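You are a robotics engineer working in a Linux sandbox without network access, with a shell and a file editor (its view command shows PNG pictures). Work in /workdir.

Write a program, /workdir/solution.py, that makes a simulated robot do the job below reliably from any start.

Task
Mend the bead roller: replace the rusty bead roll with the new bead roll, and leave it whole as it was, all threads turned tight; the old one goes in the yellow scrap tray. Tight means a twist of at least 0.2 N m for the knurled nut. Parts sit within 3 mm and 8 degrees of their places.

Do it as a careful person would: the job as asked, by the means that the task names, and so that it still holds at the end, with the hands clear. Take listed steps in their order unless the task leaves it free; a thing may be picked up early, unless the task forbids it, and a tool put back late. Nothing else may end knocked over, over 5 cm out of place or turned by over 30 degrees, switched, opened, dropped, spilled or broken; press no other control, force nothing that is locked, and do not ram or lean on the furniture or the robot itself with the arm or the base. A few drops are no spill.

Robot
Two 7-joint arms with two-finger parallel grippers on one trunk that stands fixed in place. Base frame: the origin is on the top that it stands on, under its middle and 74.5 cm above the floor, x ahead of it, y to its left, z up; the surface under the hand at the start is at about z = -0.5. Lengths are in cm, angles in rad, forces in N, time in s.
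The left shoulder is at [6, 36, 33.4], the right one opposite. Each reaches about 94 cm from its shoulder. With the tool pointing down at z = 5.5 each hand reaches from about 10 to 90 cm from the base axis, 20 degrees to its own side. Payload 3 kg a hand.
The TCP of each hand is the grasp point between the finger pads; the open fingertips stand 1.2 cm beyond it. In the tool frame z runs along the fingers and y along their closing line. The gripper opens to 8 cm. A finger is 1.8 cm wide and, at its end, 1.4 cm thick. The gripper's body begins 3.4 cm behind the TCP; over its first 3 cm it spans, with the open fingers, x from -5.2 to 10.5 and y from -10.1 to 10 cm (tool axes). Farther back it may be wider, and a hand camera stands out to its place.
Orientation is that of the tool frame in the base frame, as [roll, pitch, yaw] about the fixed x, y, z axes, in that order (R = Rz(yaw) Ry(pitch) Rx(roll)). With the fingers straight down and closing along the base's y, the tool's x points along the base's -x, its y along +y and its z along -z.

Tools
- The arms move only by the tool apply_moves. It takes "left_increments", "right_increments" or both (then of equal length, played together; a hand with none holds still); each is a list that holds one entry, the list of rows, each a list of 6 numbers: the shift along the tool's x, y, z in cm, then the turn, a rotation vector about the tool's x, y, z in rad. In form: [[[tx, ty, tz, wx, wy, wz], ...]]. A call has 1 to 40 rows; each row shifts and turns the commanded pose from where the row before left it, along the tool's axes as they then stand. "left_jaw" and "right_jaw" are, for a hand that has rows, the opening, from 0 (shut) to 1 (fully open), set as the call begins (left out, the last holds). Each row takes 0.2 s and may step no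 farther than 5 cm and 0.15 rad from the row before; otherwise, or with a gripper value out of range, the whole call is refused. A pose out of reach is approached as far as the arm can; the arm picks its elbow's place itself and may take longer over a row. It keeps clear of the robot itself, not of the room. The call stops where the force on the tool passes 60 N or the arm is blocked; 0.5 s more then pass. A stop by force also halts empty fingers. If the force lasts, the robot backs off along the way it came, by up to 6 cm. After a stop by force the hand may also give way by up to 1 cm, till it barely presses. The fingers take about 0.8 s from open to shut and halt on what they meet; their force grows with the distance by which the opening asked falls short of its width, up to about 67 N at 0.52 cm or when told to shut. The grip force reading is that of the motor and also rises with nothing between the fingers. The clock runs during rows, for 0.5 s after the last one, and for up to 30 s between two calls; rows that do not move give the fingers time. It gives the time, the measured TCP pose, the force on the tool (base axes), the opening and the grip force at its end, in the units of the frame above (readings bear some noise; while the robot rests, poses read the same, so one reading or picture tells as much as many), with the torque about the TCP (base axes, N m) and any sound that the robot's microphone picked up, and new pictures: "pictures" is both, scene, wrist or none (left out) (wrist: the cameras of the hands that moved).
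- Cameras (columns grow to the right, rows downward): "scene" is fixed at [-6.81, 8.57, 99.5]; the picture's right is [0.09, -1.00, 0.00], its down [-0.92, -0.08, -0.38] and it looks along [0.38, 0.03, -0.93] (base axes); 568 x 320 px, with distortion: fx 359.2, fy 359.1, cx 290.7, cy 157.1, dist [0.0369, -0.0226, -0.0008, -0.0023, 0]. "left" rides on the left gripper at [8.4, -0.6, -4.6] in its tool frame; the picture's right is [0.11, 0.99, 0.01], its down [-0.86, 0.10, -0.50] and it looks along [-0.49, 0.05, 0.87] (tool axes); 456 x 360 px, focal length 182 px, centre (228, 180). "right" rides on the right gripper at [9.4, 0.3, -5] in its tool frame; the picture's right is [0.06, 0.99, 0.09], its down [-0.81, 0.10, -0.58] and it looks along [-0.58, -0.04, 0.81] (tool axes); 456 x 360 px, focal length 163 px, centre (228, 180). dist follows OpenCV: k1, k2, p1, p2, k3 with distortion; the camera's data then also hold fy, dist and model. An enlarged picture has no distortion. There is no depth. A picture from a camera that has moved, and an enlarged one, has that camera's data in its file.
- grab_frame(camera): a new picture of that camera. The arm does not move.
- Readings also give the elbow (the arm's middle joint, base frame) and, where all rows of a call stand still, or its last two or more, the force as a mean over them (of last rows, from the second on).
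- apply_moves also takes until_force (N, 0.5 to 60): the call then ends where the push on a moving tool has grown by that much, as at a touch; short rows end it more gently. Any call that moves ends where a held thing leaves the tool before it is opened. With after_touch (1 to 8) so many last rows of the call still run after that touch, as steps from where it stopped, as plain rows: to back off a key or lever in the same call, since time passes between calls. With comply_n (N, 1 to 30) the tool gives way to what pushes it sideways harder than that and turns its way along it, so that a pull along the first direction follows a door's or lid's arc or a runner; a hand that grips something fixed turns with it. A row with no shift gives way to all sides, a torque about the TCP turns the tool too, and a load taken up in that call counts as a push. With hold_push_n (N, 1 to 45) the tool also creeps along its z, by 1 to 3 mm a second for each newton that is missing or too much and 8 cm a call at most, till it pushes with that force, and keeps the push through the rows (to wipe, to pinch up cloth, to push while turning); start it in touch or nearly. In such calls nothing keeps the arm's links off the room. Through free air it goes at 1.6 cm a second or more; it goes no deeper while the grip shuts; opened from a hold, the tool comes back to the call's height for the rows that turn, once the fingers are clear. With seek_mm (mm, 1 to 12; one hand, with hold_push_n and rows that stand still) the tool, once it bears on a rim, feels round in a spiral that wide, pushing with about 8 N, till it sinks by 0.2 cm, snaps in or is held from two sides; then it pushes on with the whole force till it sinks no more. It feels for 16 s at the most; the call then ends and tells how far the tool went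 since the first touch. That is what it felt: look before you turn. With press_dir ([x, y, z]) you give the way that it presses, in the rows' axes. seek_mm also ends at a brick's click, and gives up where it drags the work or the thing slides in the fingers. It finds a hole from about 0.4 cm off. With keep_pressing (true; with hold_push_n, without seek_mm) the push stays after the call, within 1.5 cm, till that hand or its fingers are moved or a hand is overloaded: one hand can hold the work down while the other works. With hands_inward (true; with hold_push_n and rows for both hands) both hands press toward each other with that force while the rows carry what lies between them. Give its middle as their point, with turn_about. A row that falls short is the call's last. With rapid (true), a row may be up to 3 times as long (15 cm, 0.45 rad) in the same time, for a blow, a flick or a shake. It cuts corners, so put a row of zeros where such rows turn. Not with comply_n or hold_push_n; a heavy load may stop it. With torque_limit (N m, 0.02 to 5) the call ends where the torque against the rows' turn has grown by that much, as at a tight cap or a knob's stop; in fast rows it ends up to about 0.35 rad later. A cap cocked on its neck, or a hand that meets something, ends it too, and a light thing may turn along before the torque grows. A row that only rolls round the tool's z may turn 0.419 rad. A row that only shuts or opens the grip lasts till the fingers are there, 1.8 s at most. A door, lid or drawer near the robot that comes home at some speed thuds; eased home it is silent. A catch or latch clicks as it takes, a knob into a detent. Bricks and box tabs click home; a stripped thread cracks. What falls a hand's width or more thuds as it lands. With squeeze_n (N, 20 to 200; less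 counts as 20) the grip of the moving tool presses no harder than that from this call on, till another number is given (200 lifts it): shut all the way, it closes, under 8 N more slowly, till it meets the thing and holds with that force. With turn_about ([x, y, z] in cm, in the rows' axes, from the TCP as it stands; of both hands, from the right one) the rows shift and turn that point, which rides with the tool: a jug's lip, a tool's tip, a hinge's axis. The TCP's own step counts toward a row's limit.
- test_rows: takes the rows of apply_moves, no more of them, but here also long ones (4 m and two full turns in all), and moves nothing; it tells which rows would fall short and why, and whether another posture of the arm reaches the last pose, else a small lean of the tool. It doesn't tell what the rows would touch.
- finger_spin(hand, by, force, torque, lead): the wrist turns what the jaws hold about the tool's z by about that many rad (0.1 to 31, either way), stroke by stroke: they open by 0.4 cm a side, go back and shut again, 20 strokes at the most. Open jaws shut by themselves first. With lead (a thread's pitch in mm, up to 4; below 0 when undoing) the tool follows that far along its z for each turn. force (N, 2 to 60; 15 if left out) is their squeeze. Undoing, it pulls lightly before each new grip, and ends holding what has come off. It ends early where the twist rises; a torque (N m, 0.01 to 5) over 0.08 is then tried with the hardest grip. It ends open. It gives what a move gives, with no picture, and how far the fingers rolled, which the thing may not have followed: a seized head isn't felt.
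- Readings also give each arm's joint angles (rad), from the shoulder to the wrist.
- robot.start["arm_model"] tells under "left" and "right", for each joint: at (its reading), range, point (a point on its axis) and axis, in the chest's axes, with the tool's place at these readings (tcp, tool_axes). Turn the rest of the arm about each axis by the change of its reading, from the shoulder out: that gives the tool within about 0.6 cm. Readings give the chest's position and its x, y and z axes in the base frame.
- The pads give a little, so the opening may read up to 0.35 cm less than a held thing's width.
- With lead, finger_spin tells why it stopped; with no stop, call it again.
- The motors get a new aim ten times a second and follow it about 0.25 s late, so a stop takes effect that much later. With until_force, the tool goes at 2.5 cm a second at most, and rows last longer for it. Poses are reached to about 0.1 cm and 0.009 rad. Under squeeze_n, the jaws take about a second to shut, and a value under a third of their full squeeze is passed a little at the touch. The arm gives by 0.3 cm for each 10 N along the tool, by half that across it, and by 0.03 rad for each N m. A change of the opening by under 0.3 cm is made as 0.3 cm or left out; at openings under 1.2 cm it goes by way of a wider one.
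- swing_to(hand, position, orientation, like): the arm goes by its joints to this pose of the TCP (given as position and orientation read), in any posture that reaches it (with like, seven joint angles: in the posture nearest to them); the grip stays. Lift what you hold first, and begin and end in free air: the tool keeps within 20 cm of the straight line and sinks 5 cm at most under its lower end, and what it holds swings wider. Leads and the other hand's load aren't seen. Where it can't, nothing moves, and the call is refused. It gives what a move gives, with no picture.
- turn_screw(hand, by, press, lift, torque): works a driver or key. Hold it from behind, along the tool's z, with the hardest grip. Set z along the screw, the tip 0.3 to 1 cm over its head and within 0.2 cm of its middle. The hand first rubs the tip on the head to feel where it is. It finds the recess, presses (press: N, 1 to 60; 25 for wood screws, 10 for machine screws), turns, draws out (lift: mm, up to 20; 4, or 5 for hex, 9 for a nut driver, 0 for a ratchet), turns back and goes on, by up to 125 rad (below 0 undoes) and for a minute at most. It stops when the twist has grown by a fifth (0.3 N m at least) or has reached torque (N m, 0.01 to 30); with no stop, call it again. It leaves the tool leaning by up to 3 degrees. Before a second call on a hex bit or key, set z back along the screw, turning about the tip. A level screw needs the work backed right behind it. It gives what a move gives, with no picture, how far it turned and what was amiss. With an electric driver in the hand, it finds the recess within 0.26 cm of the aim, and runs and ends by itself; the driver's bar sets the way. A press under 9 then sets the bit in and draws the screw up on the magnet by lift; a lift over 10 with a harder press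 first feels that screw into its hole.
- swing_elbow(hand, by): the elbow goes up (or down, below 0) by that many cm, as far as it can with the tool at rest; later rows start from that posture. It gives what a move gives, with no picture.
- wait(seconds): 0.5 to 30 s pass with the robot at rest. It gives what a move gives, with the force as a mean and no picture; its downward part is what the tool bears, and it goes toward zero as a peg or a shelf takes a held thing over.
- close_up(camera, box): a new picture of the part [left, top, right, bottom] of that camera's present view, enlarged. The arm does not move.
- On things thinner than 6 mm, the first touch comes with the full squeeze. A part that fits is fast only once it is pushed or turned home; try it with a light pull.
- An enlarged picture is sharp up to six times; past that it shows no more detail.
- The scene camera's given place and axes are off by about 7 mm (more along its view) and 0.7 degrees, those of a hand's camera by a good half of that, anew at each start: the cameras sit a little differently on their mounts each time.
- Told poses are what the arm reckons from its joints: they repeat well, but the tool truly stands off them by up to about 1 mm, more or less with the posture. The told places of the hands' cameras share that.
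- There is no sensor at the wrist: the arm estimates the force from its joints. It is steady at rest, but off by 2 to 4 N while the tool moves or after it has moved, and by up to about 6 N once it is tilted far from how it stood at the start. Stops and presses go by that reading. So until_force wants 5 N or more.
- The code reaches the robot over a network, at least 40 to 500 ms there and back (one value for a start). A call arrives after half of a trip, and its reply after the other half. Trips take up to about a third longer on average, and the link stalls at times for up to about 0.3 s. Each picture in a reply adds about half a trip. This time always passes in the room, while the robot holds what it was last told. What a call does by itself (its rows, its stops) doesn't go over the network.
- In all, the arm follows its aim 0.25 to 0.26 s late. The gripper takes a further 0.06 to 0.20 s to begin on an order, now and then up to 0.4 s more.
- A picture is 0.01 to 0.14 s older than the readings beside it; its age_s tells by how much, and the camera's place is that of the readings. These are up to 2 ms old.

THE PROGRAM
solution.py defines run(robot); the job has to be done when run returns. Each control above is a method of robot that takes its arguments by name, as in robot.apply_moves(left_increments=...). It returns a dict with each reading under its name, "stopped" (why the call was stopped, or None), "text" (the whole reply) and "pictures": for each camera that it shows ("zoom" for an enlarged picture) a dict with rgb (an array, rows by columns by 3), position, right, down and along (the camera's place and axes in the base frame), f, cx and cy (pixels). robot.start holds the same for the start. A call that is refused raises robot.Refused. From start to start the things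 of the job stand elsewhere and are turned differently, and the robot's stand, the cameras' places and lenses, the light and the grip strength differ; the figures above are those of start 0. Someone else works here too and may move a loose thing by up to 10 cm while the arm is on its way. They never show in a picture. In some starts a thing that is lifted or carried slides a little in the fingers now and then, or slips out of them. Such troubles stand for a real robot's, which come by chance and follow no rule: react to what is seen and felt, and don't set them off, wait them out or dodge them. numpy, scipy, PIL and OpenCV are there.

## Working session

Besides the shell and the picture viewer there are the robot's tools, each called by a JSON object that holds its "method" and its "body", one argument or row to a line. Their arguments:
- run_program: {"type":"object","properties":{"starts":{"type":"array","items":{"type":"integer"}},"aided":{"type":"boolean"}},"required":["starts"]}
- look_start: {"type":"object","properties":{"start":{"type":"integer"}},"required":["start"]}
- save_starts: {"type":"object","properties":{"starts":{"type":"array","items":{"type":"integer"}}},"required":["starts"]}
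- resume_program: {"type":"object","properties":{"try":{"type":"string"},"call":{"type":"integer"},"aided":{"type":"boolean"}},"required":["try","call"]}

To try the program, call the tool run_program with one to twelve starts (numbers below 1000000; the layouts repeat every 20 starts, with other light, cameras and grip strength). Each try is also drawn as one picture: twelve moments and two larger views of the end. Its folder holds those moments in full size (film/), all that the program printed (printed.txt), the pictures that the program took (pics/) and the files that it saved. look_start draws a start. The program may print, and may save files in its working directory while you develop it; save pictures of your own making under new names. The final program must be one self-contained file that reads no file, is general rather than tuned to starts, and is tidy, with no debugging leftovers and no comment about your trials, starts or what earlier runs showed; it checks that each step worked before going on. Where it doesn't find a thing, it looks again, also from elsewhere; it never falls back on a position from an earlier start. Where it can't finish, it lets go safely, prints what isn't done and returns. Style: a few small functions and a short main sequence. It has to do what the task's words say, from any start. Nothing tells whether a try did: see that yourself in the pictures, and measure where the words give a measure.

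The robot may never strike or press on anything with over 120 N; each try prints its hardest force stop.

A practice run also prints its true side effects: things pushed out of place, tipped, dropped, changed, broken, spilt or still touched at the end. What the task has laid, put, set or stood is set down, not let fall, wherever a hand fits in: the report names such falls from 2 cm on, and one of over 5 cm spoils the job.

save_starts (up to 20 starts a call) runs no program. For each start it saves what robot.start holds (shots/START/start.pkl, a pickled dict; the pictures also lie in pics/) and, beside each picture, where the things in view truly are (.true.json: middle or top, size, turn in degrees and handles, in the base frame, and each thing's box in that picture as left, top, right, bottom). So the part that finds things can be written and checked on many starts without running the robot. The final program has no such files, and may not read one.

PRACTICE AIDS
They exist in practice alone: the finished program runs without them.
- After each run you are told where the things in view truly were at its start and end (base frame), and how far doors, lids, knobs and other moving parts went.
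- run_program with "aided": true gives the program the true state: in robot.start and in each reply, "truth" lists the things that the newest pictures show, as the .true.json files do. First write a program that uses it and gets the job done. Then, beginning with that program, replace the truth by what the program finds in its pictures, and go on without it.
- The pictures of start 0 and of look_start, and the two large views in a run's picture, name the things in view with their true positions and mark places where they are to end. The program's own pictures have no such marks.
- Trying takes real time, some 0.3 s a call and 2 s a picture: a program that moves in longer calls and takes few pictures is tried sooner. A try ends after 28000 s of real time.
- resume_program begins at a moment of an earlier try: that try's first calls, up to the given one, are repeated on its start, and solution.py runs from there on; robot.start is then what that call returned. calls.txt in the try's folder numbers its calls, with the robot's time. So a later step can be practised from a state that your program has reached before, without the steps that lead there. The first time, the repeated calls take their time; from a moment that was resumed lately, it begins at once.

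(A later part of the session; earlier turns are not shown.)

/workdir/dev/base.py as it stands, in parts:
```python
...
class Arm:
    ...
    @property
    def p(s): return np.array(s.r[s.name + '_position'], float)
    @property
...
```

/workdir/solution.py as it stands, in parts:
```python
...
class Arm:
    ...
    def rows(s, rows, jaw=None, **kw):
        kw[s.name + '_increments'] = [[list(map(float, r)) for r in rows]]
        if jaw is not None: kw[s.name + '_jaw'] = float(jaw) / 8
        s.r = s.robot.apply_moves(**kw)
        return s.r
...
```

```bash
cd /workdir
python3 -c "
import json,glob,pickle
for s in (0,20,1,21,2,22,16,36,18,38):
    seen={}
    for f in sorted(glob.glob(f'shots/{s}/pics/*.true.json')):
        for t in json.load(open(f))['things']: seen[t['name']]=t
    d=pickle.load(open(f'shots/{s}/start.pkl','rb'))
    g=lambda n:(seen[n].get('centre',seen[n].get('top')),seen[n]['yaw']) if n in seen else None
    print(s,'F',g('bead roller frame'),seen['bead roller frame']['size'][0],'N',g('new bead roll'),'R',g('roll rest'),'T',g('yellow scrap tray'),'L',g('bead roller leaflet'),d['left_position'])
"
cat > dev/v_core.py <<'EOF'
import itertools

import cv2
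import numpy as np
from scipy import ndimage
from scipy.optimize import least_squares
from scipy.spatial import ConvexHull
from scipy.spatial.transform import Rotation

UP = np.array([0.0, 0.0, 1.0])


# ---------------------------------------------------------------- poses

def pose(at=(0, 0, 0), turn=(0, 0, 0)):
    """A 4x4 pose from a place and a rotation vector or matrix."""
    T = np.eye(4)
    T[:3, :3] = turn if np.ndim(turn) == 2 else cv2.Rodrigues(np.array(turn, float))[0]
    T[:3, 3] = at
    return T


def flat(at, yaw):
    return pose(at, (0, 0, yaw))


def raised(T, by):
    return pose((0, 0, by)) @ T


def inv(T):
    return np.linalg.inv(T)


def apply(T, points):
    return np.asarray(points, float) @ T[:3, :3].T + T[:3, 3]


def heading(T):
    return np.arctan2(T[1, 0], T[0, 0])


def turn_of(T):
    return Rotation.from_matrix(T[:3, :3]).as_rotvec()


def norm(v):
    return np.linalg.norm(v, axis=-1)


def unit(v):
    return v / (norm(v)[..., None] + 1e-12)


# ---------------------------------------------------------------- shapes

class Solid:
    """A convex piece of a thing: its faces, and its edges with the two faces that meet there."""

    def __init__(self, points):
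        self.points = np.array(points, float)
        hull = ConvexHull(self.points)
        faces = hull.equations
        self.faces = np.unique(faces.round(4), axis=0)
        i, k = np.nonzero(hull.neighbors > np.arange(len(faces))[:, None])
        j = hull.neighbors[i, k]
        bend = np.sum(faces[i, :3] * faces[j, :3], axis=1)
        i, j, k, bend = (a[bend < 0.99999] for a in (i, j, k, bend))
        self.starts = self.points[hull.simplices[i, k - 1]]
        self.spans = self.points[hull.simplices[i, k - 2]] - self.starts
        self.sides, self.sharp = np.stack([faces[i], faces[j]]), bend < 0.8

    def outline(self, eye, spacing):
        """Points and directions along the edges that show from the eye."""
        front = (self.sides @ np.append(eye, 1) > 0).sum(axis=0)
        shown = (front == 1) | ((front == 2) & self.sharp)
        starts, spans = self.starts[shown], self.spans[shown]
        ends = np.cumsum(np.append(0, norm(spans)))
        along = np.arange(spacing / 2, ends[-1], spacing)
        n = np.searchsorted(ends, along) - 1
        return starts[n] + unit(spans[n]) * (along - ends[n])[:, None], unit(spans[n])

    def hides(self, eye, points):
        height = self.faces[:, :3] @ eye + self.faces[:, 3] - 0.01
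        rate = (points - eye) @ self.faces[:, :3].T + 1e-12
        t = -height / rate
        return np.where(rate < 0, t, 0).max(axis=1).clip(0) < np.where(rate > 0, t, 1).min(axis=1).clip(None, 1)

    def distance(self, points):
        return (points @ self.faces[:, :3].T + self.faces[:, 3]).max(axis=-1)


def box(x, y, z):
    """Corners of a box; a single number stands for minus and plus that much."""
    return np.array(list(itertools.product(*[(-a, a) if np.isscalar(a) else a for a in (x, y, z)])), float)


def prism(xs, section):
    return np.array([(x, y, z) for x in xs for y, z in section], float)


def upright(profile, x=0.0, y=0.0):
    """Points of a turned piece from (height, radius) pairs."""
    angles = np.linspace(0, 2 * np.pi, 36, endpoint=False)
    return np.array([(x + r * np.cos(a), y + r * np.sin(a), h) for h, r in profile for a in angles])


def lying(profile, z=0.0):
    return upright(profile, x=z)[:, ::-1]


def mirrored(pieces, axis=0):
    return pieces + [p * np.where(np.arange(3) == axis, -1, 1) for p in pieces]


# ---------------------------------------------------------------- pictures

class View:
    """A picture with its camera, and with the pose and opening of the hand that took it."""

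    def __init__(self, picture, hand, opening):
        self.rgb, self.hand, self.opening = np.asarray(picture["rgb"]), hand, opening
        axes = np.column_stack([picture[k] for k in ("right", "down", "along")])
        self.camera = pose(picture["position"], Rotation.from_matrix(axes).as_matrix())
        self.f, self.centre = picture["f"], np.array([picture["cx"], picture["cy"]]) - 0.5
        self.tone = np.sqrt(cv2.GaussianBlur(self.rgb.astype(np.float32), (0, 0), 0.7) + 4)

    def pixels(self, points):
        """Where points that are given in the camera's axes lie in the picture."""
        return self.centre + self.f * points[..., :2] / points[..., 2:].clip(1e-3)

    def holds(self, pixels, margin=3):
        return np.all((pixels > margin) & (pixels < np.array(self.rgb.shape[1::-1]) - 1 - margin), axis=-1)


def sample(image, pixels):
    return cv2.remap(image, pixels.astype(np.float32), None, cv2.INTER_LINEAR, borderMode=cv2.BORDER_REPLICATE)


def edge_points(view, things, which, step=6):
    """The visible edge points of things[which] in its own axes, and their normals in the picture.

    things: (solids, pose in the camera's axes) for everything that may be in the way.
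    """
    solids, T = things[which]
    eye = inv(T)[:3, 3]
    found = [s.outline(eye, step * norm(eye - s.points.mean(axis=0)) / view.f) for s in solids]
    points, ways = (np.concatenate(a) for a in zip(*found))
    owner = np.repeat(np.arange(len(solids)), [len(p) for p, _ in found])
    seen = apply(T, points)
    keep = view.holds(view.pixels(seen))
    for n, (others, U) in enumerate(things):
        back = inv(U)
        for m, solid in enumerate(others):
            test = keep & ((owner != m) | (n != which))
            keep[test] = ~solid.hides(back[:3, 3], apply(back, seen[test]))
    way = unit(view.pixels(apply(T, points[keep] + 0.01 * ways[keep])) - view.pixels(seen[keep]))
    return points[keep], way[:, ::-1] * [1, -1]


def nearest_edges(view, pixels, normals, reach):
    """For each pixel, how far along its normal the picture has an edge, and how much to trust it."""
    steps = np.arange(-np.ceil(reach) - 1.5, np.ceil(reach) + 2, 0.5)
    line = pixels[:, None] + steps[:, None] * normals[:, None]
    side = normals[:, None, ::-1] * [1, -1]
    tone = np.mean([sample(view.tone, line + a * side) for a in (-2, -1, 0, 1, 2)], axis=0)
    slope = norm(tone[:, 2:] - tone[:, :-2])
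    before, here, after = slope[:, :-2], slope[:, 1:-1], slope[:, 2:]
    merit = np.sqrt(here) * ((here >= before) & (here > after)) * np.exp(-(steps[2:-2] / reach) ** 2)
    best = np.arange(len(pixels)), merit.argmax(axis=1)
    fine = (before[best] - after[best]) / np.minimum(before[best] - 2 * here[best] + after[best], -1e-6)
    return steps[2:-2][best[1]] + fine.clip(-1, 1) / 4, (merit[best] > 0) * np.clip(here[best] / 0.25 - 0.4, 0, 1)


def match(views, scene, leeway, reaches):
    """The changes to a scene that lay its edges on those in the pictures.

    scene(changes, view) gives the things to fit and the things that only hide them, in the camera's axes.
    leeway tells how large each change is likely to be; reaches are the search widths of the rounds, in cm.
    """
    leeway = np.array(leeway, float)
    x = np.zeros(len(leeway))
    for reach in reaches:
        slopes, gaps, trust, spread = [], [], [], []
        for view in views:
            fitted, hiding = scene(x * leeway, view)
            nudged = [scene((x + d) * leeway, view)[0] for d in np.eye(len(x)) * 1e-3]
            for n, (_, T) in enumerate(fitted):
                points, normals = edge_points(view, fitted + hiding, n)
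                if len(points):
                    width = max(1.5, reach * view.f / norm(T[:3, 3]))
                    pixels = view.pixels(apply(T, points))
                    gap, weight = nearest_edges(view, pixels, normals, width)
                    moved = np.array([view.pixels(apply(other[n][1], points)) - pixels for other in nudged])
                    slopes.append(np.sum(moved * normals, axis=2).T * 1e3)
                    gaps.append(gap), trust.append(weight), spread.append(np.full(len(gap), width / 3))
        if not slopes:
            break
        J, gap, weight, width = (np.concatenate(a) for a in (slopes, gaps, trust, spread))
        step = np.zeros(len(x))
        for _ in range(8):
            w = weight / (width ** 2 + (gap - J @ step) ** 2) / 4
            step = np.linalg.solve((J.T * w) @ J + np.eye(len(x)), (J.T * w) @ gap - x)
        x += step
    return x * leeway
EOF
cat > dev/util.py <<'EOF'
import json, glob, numpy as np, cv2
from PIL import Image
def loadpic(f):
    p = json.load(open(f[:-4] + '.json')); p['rgb'] = np.array(Image.open(f).convert('RGB')); return p
def overlay(V, view, fitted, hiding=(), scale=2, step=3):
    im = cv2.resize(view.rgb, None, fx=scale, fy=scale, interpolation=cv2.INTER_CUBIC)
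    im = (255 * (im / 255.) ** 0.7).astype(np.uint8)
    for n, (_, T) in enumerate(fitted):
        pts, nr = V.edge_points(view, list(fitted) + list(hiding), n, step)
        if not len(pts): continue
        px = view.pixels(V.apply(T, pts)); g, w = V.nearest_edges(view, px, nr, 2)
        for p, ok in zip(px, (abs(g) < 0.9) & (w > 0.2)):
            q = np.round((p + .5) * scale - 1).astype(int)
            im[q[1]:q[1] + 2, q[0]:q[0] + 2] = (0, 255, 0) if ok else (255, 0, 0)
    return im
def sheet(ims, cols, out='/tmp/a.png'):
    h = max(i.shape[0] for i in ims); w = max(i.shape[1] for i in ims)
    M = np.zeros((h * ((len(ims) + cols - 1) // cols), w * cols, 3), np.uint8)
    for k, i in enumerate(ims): M[k // cols * h:k // cols * h + i.shape[0], k % cols * w:k % cols * w + i.shape[1]] = i
    Image.fromarray(M).save(out)
EOF
cat > dev/geom.py <<'EOF'
# offline: fit shape dimensions + poses
import sys; sys.path.insert(0,'/workdir/dev')
import v_core as V
from v_core import *
from util import *
def fitdims(views, build, P, free, reaches, verbose=True):
    """build(P) -> fn(view)-> list of (pieces(list of point arrays), T)"""
    P=dict(P); cache={}
    for reach in reaches:
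        sc=build(P); ds=[build({**P,k:P[k]+1e-4}) for k in free]
        Js,gs,ws,ss=[],[],[],[]
        for v in views:
            th=sc(v); dth=[d(v) for d in ds]
            def S(p):
                key=p.tobytes()
                if key not in cache: cache[key]=Solid(p)
                return cache[key]
            flat_=[([S(p)],T) for ps,T in th for p in ps]
            dflat=[[apply(T,p) for ps,T in t for p in ps] for t in dth]
            for n,(sol,T) in enumerate(flat_):
                pts,nr=edge_points(v,flat_,n,4)
                if not len(pts): continue
                s=sol[0]
                t=(np.einsum('pek,ek->pe',pts[:,None]-s.starts,s.spans)/norm(s.spans)**2).clip(0,1)
                e=norm(s.starts+t[...,None]*s.spans-pts[:,None]).argmin(1); t=t[np.arange(len(e)),e][:,None]
                ia=norm(s.starts[e][:,None]-s.points).argmin(1); ib=norm((s.starts+s.spans)[e][:,None]-s.points).argmin(1)
                px=v.pixels(apply(T,pts)); width=max(1.5,reach*v.f/norm(apply(T,pts)).mean())
                g,w=nearest_edges(v,px,nr,width)
                Js.append(np.array([np.sum((v.pixels(d[n][ia]*(1-t)+d[n][ib]*t)-px)*nr,1)*1e4 for d in dflat]).T); gs.append(g); ws.append(w); ss.append(np.full(len(g),width/3))
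        J,g,w0,s=(np.concatenate(a) for a in (Js,gs,ws,ss)); st=np.zeros(len(free))
        for _ in range(10):
            w=w0/(s**2+(g-J@st)**2); H=(J.T*w)@J+np.eye(len(free))*30; st=np.linalg.solve(H,(J.T*w)@g)
        for k,d in zip(free,st): P[k]+=d
        if verbose: print(reach,len(g),'med',np.median(abs(g[w0>.5])).round(2),'inl',np.mean((abs(g)<1)&(w0>.2)).round(2))
    print({k:round(float(P[k]),3) for k in free})
    return P
EOF
cat > /tmp/g1.py <<'EOF'
import sys; sys.path.insert(0,'/workdir/dev')
from geom import *
import pickle
def mk(run,n,state):
    v=View(loadpic(glob.glob(f'/workdir/runs/{run}_start0/pics/{n:03d}_*.png')[0]),None,None); v.state=state; return v
views=[mk('005',n,0) for n in (206,211,216,221,227,208,218,224,229)]+[mk('005',n,1) for n in (168,173,178,183,185)]+[mk('005',n,2) for n in (108,111,114,117)]+[mk('004',n,3) for n in (71,74,78,81,84)]
P=dict(x=28.65,y=10.18,z=-.5,yaw=np.radians(-125.5),c0=0,c1=0,c2=0,c3=0,c4=0,c5=0,
 pl=10,pw=5.5,ph=1.0,hx=8.6,hy=4.1,hr=.45,ci=4.2,co=5.8,cw=3.,ch=5.,tw=2.,th=7.8,sw=.65,sb=5.6,cf=.15,px=8,pr=.8,pt=9.4,sr=.37,st=11.2,sc=.15,sr2=.27,
 lz=3.,lr=1.55,ll=3.5,rz=6.3,rr=1.6,rl=3.5,br=1.85,bw=.35,shr=.9,shl=4.1,jr=.6,jl=6,kl=1.05,kw=1.4,kb=7.85,kt=9.4,bl=9.6,bwid=1.5,bt=10.2,rx=0)
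for i in range(len(views)):
    for a in 'xyz': P[f'v{i}{a}']=0
S=0.985
def build(P):
    g=type('g',(),P)
    horn=prism((g.ci,g.co),[(g.sw,g.ph),(g.cw,g.ph),(g.cw,g.ch),(g.tw,g.th),(g.sw+g.cf,g.th),(g.sw,g.th-g.cf)])
    frame=[box(g.pl,g.pw,(0,g.ph))]+mirrored(mirrored([horn,upright([(g.ph-.1,g.hr),(g.ph+.015,g.hr)],g.hx,g.hy)],1)+[box((g.ci,g.co),g.sw,(g.ph,g.sb)),upright([(g.ph,g.pr),(g.pt,g.pr)],g.px),upright([(g.pt,g.sr),(g.st-g.sc,g.sr),(g.st,g.sr2)],g.px),lying([(.45,g.lr),(g.ll,g.lr)],g.lz)])
    roll=[p+[g.rx,0,0] for p in [lying([(-g.bw,g.rr),(-.12,g.br),(.12,g.br),(g.bw,g.rr)],g.rz),lying([(-g.rl,g.rr),(g.rl,g.rr)],g.rz),lying([(-g.shl,g.shr),(g.shl,g.shr)],g.rz),lying([(-g.jl,g.jr),(g.jl,g.jr)],g.rz)]]
    keep=mirrored([box((5-g.kl,5+g.kl),g.kw,(g.kb,g.kt))])
    bar=[box(g.bl,g.bwid,(g.pt,g.bt))]
    def sc(v):
        ps=sum([frame,roll,keep,bar][:v.state+1],[])
        i=views.index(v)
        C=pose([P[f'v{i}{a}']*.02 for a in 'xyz'])@v.camera@pose([g.c0,g.c1,g.c2],[g.c3/10,g.c4/10,g.c5/10])
        return [([p*S for p in ps],inv(C)@flat((g.x,g.y,g.z),g.yaw))]
    return sc
base=['x','y','z','yaw']+[f'c{i}' for i in range(6)]
P=fitdims(views[:5]+views[9:13],build,P,base,[.7,.5,.3])
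P=fitdims(views,build,P,[k for k in P if k not in('px',)],[.3,.2,.15,.1,.06])
pickle.dump(P,open('/tmp/P.pkl','wb'))
sc=build(P)
sheet([overlay(V,views[i],[([Solid(p) for p in ps],T) for ps,T in sc(views[i])],scale=1.4) for i in (2,6,13,16,18,20)],3)
EOF
time python3 /tmp/g1.py
```

```text
0 F ([28.7, 10.1, 5.0], -125.0) 19.7 N ([27.6, 41.7, 2.5], 37.0) R ([26.8, 41.9, 1.3], -88.0) T ([23.7, -13.0, -0.1], -87.0) L ([52.5, 5.5, 12.8], -91.0) [49.53, 27.13, 30.34]
20 F ([28.7, 10.1, 5.0], -125.0) 19.7 N ([27.6, 41.6, 2.5], 37.0) R ([26.8, 41.9, 1.3], -88.0) T ([23.7, -13.0, -0.1], -87.0) L ([52.5, 5.4, 12.8], -91.0) [52.91, 41.44, 30.08]
1 F ([22.5, 11.0, 5.3], -125.0) 20.0 N ([32.1, 36.6, 2.8], 157.0) R ([32.9, 38.7, 1.6], -96.0) T ([22.3, -15.7, 0.2], -111.0) L ([51.7, 9.4, 13.1], -92.0) [46.84, 32.93, 30.54]
21 F ([22.5, 11.0, 5.3], -125.0) 20.0 N ([32.1, 36.6, 2.8], 157.0) R ([32.9, 38.7, 1.6], -96.0) T ([22.3, -15.7, 0.2], -111.0) L ([51.7, 9.4, 13.1], -92.0) [45.16, 38.87, 31.88]
2 F ([21.3, 1.1, 5.2], -82.0) 19.1 N ([23.5, 33.4, 2.8], -167.0) R None T ([28.1, -27.1, 0.3], -112.0) L ([51.5, 12.4, 13.2], -85.0) [55.78, 4.93, 35.51]
22 F ([21.3, 1.1, 5.2], -82.0) 19.1 N ([23.5, 33.4, 2.8], -167.0) R None T ([28.1, -27.1, 0.3], -112.0) L ([51.5, 12.4, 13.2], -85.0) [64.14, 14.01, 36.36]
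16 F ([21.6, 15.5, 4.5], -5.0) 19.0 N ([25.3, 33.3, 2.1], -179.0) R ([26.1, 35.3, 1.0], -90.0) T ([23.0, -18.1, -0.4], -82.0) L ([50.7, 3.2, 12.5], -98.0) [45.17, 49.73, 33.45]
36 F ([21.6, 15.5, 4.5], -5.0) 19.0 N ([25.3, 33.3, 2.1], -179.0) R ([26.1, 35.3, 1.0], -90.0) T ([23.0, -18.1, -0.4], -82.0) L ([50.7, 3.1, 12.5], -98.0) [42.75, 51.82, 34.24]
18 F ([25.8, 10.5, 5.0], -144.0) 19.0 N ([33.8, 38.3, 2.9], 97.0) R ([33.9, 38.3, 1.4], -83.0) T ([36.2, -11.2, 0.1], -130.0) L ([60.8, 15.6, 13.0], -91.0) [49.96, 42.07, 28.38]
38 F ([25.8, 10.5, 5.0], -144.0) 19.0 N ([33.8, 38.3, 2.9], 97.0) R ([33.9, 38.3, 1.4], -83.0) T ([36.2, -11.2, 0.1], -130.0) L ([60.8, 15.6, 13.0], -91.0) [43.77, 29.77, 36.88]
0.7 9254 med 5.58 inl 0.09
0.5 9336 med 1.65 inl 0.31
0.3 9230 med 0.86 inl 0.53
{'x': 28.672, 'y': 10.158, 'z': -0.864, 'yaw': -2.193, 'c0': 0.373, 'c1': -0.118, 'c2': -0.259, 'c3': 0.078, 'c4': 0.019, 'c5': 0.021}
0.3 20141 med 1.17 inl 0.45
0.2 19719 med 0.4 inl 0.78
0.15 19711 med 0.33 inl 0.83
0.1 19800 med 0.31 inl 0.85
0.06 19736 med 0.3 inl 0.87
{'x': 28.67, 'y': 10.149, 'z': -0.724, 'yaw': -2.192, 'c0': 0.34, 'c1': -0.02, 'c2': -0.433, 'c3': 0.058, 'c4': 0.024, 'c5': 0.016, 'pl': 9.98, 'pw': 5.48, 'ph': 1.144, 'hx': 8.598, 'hy': 4.093, 'hr': 0.438, 'ci': 4.312, 'co': 5.684, 'cw': 2.982, 'ch': 5.692, 'tw': 2.191, 'th': 7.953, 'sw': 0.64, 'sb': 5.646, 'cf': 0.159, 'pr': 0.804, 'pt': 9.412, 'sr': 0.396, 'st': 11.033, 'sc': 0.158, 'sr2': 0.3, 'lz': 2.985, 'lr': 1.608, 'll': 3.507, 'rz': 6.281, 'rr': 1.6, 'rl': 3.508, 'br': 1.838, 'bw': 0.449, 'shr': 0.789, 'shl': 4.157, 'jr': 0.58, 'jl': 5.959, 'kl': 1.043, 'kw': 1.365, 'kb': 7.874, 'kt': 9.333, 'bl': 9.602, 'bwid': 1.503, 'bt': 10.137, 'rx': -0.004, 'v0x': 0.49, 'v0y': -0.28, 'v0z': 0.618, 'v1x': -0.166, 'v1y': -0.756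, 'v1z': -0.201, 'v2x': 0.374, 'v2y': -0.007, 'v2z': -0.06, 'v3x': 0.831, 'v3y': 0.132, 'v3z': -0.22, 'v4x': 0.402, 'v4y': 0.88, 'v4z': -0.651, 'v5x': 1.066, 'v5y': 0.206, 'v5z': 0.379, 'v6x': 0.371, 'v6y': 0.059, 'v6z': -0.069, 'v7x': 0.504, 'v7y': 0.299, 'v7z': -0.115, 'v8x': 0.303, 'v8y': 0.583, 'v8z': -0.152, 'v9x': 0.635, 'v9y': 0.444, 'v9z': 0.252, 'v10x': -0.272, 'v10y': -0.127, 'v10z': 0.044, 'v11x': -0.121, 'v11y': -0.349, 'v11z': -0.939, 'v12x': -0.753, 'v12y': 0.41, 'v12z': -0.487, 'v13x': -0.688, 'v13y': 0.181, 'v13z': -0.185, 'v14x': -1.266, 'v14y': -0.28, 'v14z': 0.006, 'v15x': -1.209, 'v15y': 0.308, 'v15z': 0.473, 'v16x': -0.997, 'v16y': -0.51, 'v16z': 0.163, 'v17x': -0.939, 'v17y': -0.012, 'v17z': 0.459, 'v18x': 0.089, 'v18y': 0.945, 'v18z': -0.005, 'v19x': 1.39, 'v19y': -1.445, 'v19z': 0.623, 'v20x': -0.76, 'v20y': -0.422, 'v20z': -0.159, 'v21x': 1.198, 'v21y': -0.619, 'v21z': 0.357, 'v22x': -0.481, 'v22y': 0.36, 'v22z': -0.134}
real	0m13.261s
user	0m14.450s
sys	0m0.247s
```

View /tmp/a.png

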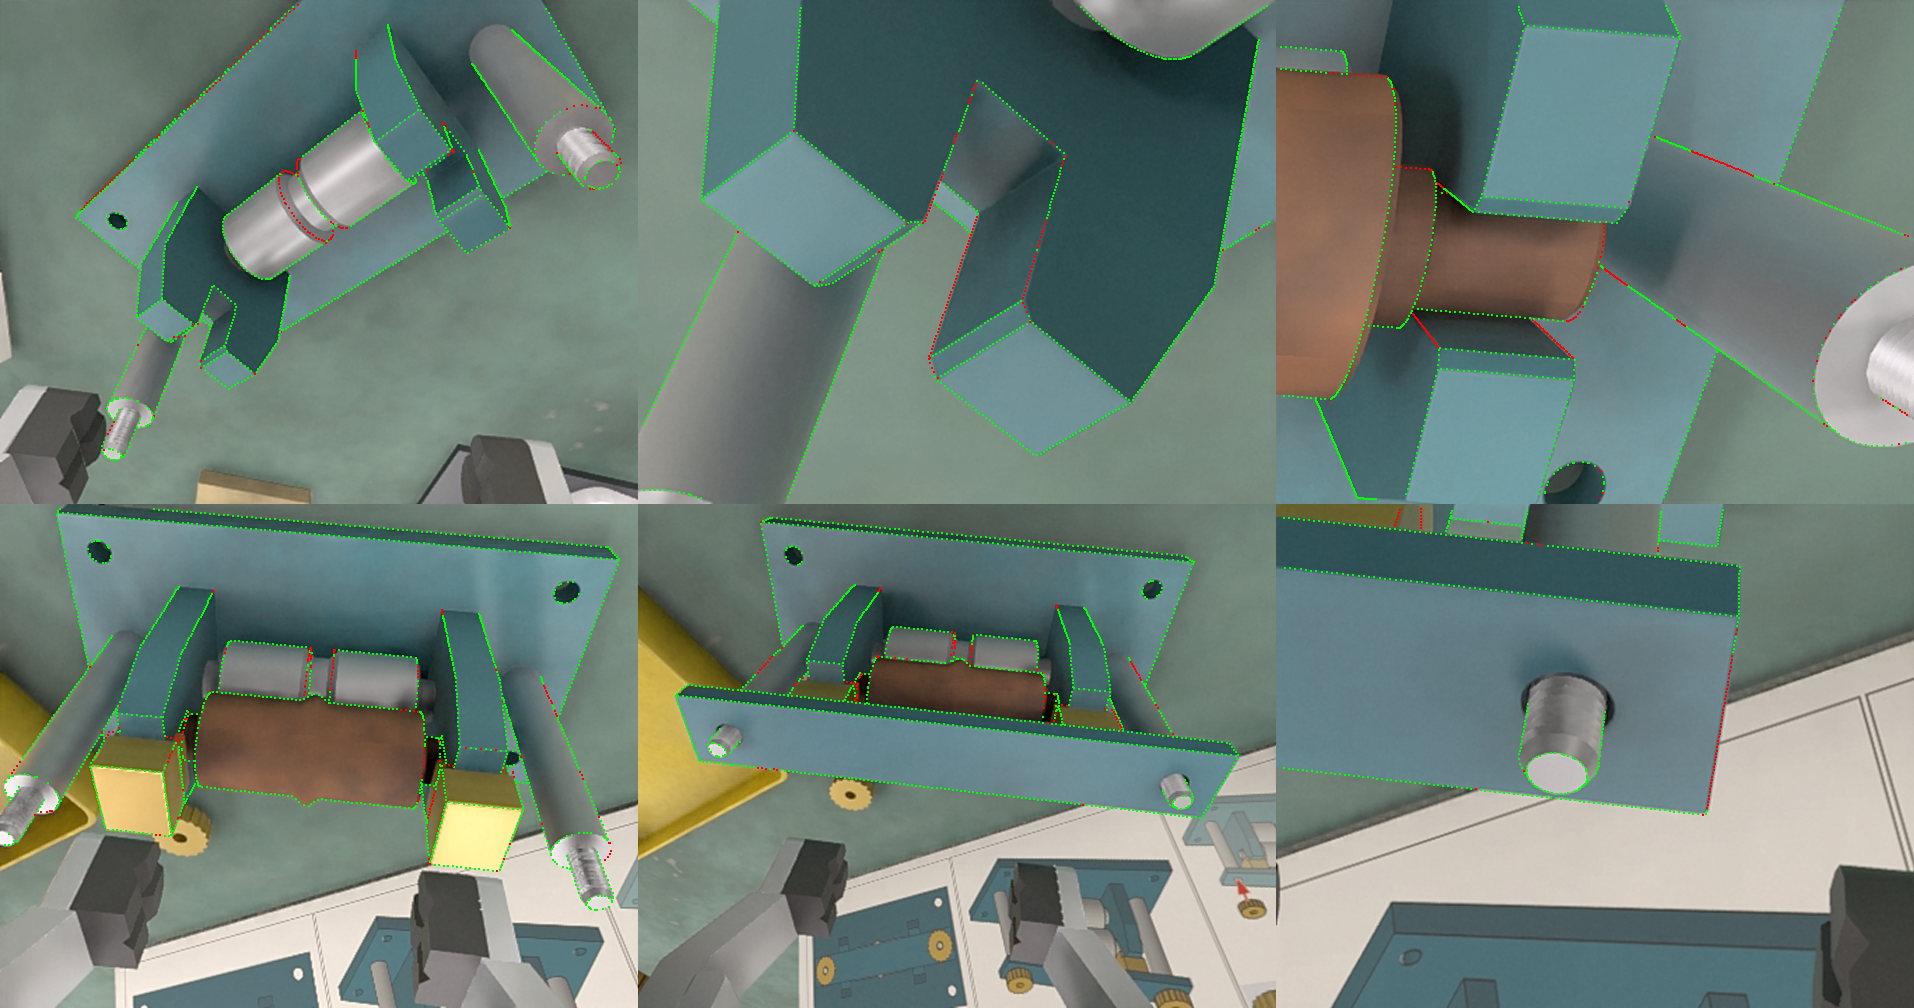

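```bash
cd /workdir
cat > dev/v_arm0.py <<'EOF'


def pointing(at, yaw, pitch=0.0):
    """A hand pose with the fingers down and the camera on the side that yaw points to."""
    return flat(at, yaw) @ pose(turn=(np.pi, 0, 0)) @ pose(turn=(0, pitch, 0))


def wrap(angle, middle=0.0):
    return (angle - middle + np.pi) % (2 * np.pi) - np.pi + middle


class Arm:
    def __init__(self, robot, name):
        self.robot, self.name, self.reply = robot, name, robot.start
        self.side = 1 if name == "left" else -1
        self.shoulder = np.add(robot.start["arm_model"][name]["point"][0], robot.start["chest position"])
        self.lens = View(robot.start["pictures"][name], self.pose, self.opening)
        self.mount = inv(self.pose) @ self.lens.camera

    def reading(self, what):
        return self.reply[f"{self.name}_{what}"]

    @property
    def pose(self):
        return pose(self.reading("position"), Rotation.from_euler("xyz", self.reading("orientation")).as_matrix())

    @property
    def opening(self):
        return self.reading("gripper_width")

    def bearing(self, at):
        return np.arctan2(at[1] - self.shoulder[1], at[0] - self.shoulder[0])

    def twist(self, T):
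        return wrap(heading(T) - self.bearing(T[:3, 3]) - np.pi + self.side * np.pi / 4)

    def path(self, start, goal, stride=4.0, turn=0.13):
        a, b = start[:3, 3], goal[:3, 3]
        swing = self.twist(goal) - self.twist(start) + self.bearing(b) - self.bearing(a)
        tilt = turn_of(inv(flat(a, swing) @ start) @ goal)
        n = int(np.ceil(max(norm(b - a) / stride, np.hypot(swing, norm(tilt)) / turn, 1)))
        return [pose(a + t * (b - a), (flat(a, t * swing) @ start @ pose(turn=t * tilt))[:3, :3])
                for t in np.arange(1, n + 1) / n]

    def rows_along(self, poses):
        steps = [inv(a) @ b for a, b in zip([self.pose] + poses, poses)]
        return [[*map(float, s[:3, 3]), *map(float, turn_of(s))] for s in steps]

    def play(self, rows, opening=None, **options):
        if opening is not None:
            options[f"{self.name}_jaw"] = float(min(opening / 8, 1))
        for n in range(0, len(rows), 40):
            self.reply = self.robot.apply_moves(**{f"{self.name}_increments": [rows[n:n + 40]]}, **options)
            if self.reply["stopped"]:
                return False
        return True

    def move(self, goal, stride=4.0, **options):
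        ok = self.play(self.rows_along(self.path(self.pose, goal, stride)), **options)
        e = inv(goal) @ self.pose
        print(self.name, goal[:3, 3].round(1), 'err', norm(e[:3, 3]).round(2), norm(turn_of(e)).round(3), self.reading('joint angles'), self.reply['stopped'])
        return ok

    def look(self, points=None):
        if points is None:
            reply = self.robot.grab_frame(camera=self.name)
            return View(reply["pictures"][self.name], self.pose, self.opening)
        size = np.array(self.lens.rgb.shape[1::-1])
        pixels = self.lens.pixels(apply(inv(self.pose @ self.mount), points)).clip(0, size)
        low, high = pixels.min(axis=0), pixels.max(axis=0)
        half = size / 2 * np.clip(max((high - low + 24) / size), 0.25, 1)
        middle = np.clip((low + high) / 2, half, size - half)
        reply = self.robot.close_up(camera=self.name, box=[int(v) for v in (*(middle - half), *(middle + half))])
        return View(reply["pictures"]["zoom"], self.pose, self.opening)
EOF
cat dev/v_core.py dev/v_arm0.py > solution.py; cat >> solution.py <<'EOF'

def run(robot):
    import pickle
    L, R = Arm(robot, 'left'), Arm(robot, 'right')
    tr = {t['name']: t for t in robot.start['truth']}
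    out = []
    def keep(tag, A, pts=None):
        v = A.look(pts); d = dict(v.__dict__); d.pop('tone'); out.append((tag, A.name, d))
    fing = lambda A: apply(A.pose, box(1, A.opening / 2 + 1.6, (-2.5, 1.2)))
    for A in (L, R):
        A.move(raised(A.pose, max(0, 35 - A.pose[2, 3])))
    L.move(pointing((36, 52, 32), 0.9)); keep('survey', L); keep('fingers', L, fing(L))
    for at, yaw in (((44, -22, 32), 2.4), ((38, -22, 32), -1.6), ((33, 2, 32), -1.6)):
        R.move(pointing(at, yaw)); keep('survey', R); keep('fingers', R, fing(R))
    fr = tr['bead roller frame']; s = fr['size'][0] / 20; z0 = fr['foot_top_z'][0]
    F = flat((*fr['centre'][:2], z0), np.radians(fr['yaw']))
    hs = sorted([pointing(apply(F, (0, 0, 17)), heading(F) + k * np.pi / 2) for k in range(4)], key=R.twist)
    for n, h in enumerate([h for h in hs if abs(R.twist(h)) < 2.6]):
        R.move(h, opening=(8, 4, 1.5, 8)[n]); keep('frame', R, apply(F, box(10, 5.5, (0, 1)).tolist() + box(9.6, 1.5, (11, 11.6)).tolist())); keep('fingers', R, fing(R))
    R.move(pointing((45, -30, 20), np.pi), opening=8); keep('survey', R)
    rep = robot.grab_frame(camera='left'); tr.update({t['name']: t for t in rep['truth']})
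    c = np.array(tr['new bead roll']['centre'])
    for n, (at, yaw) in enumerate((((39, 44, 30), 0.2), ((38, 50, 17), 0.8), ((37, 47, 14), 1.5))):
        L.move(pointing(at, yaw), opening=(1.5, 4, 8)[n]); keep('survey', L); keep('roll', L, c + box(8, 8, (-3, 2))); keep('fingers', L, fing(L))
    for r in (30, 26, 22, 18):
        for tw in (-np.pi, -np.pi / 2, 0):
            res = []
            for tilt in (0, .2, .4, .6):
                G = pose((6 + r, 36, 2.5), (0, tilt, 0)) @ pointing((0, 0, 0), tw + np.pi)
                ps = L.path(L.pose, raised(G, 10), 10, .3); ps += L.path(ps[-1], G, 5)
                t = robot.test_rows(left_increments=[L.rows_along(ps)])['text']
                res.append(t[:150] if r == 22 and tilt == 0 else t[:12])
            print(r, round(tw, 1), res)
    pickle.dump((tr, out), open('data.pkl', 'wb'))
EOF
```

```text
(no output)
```

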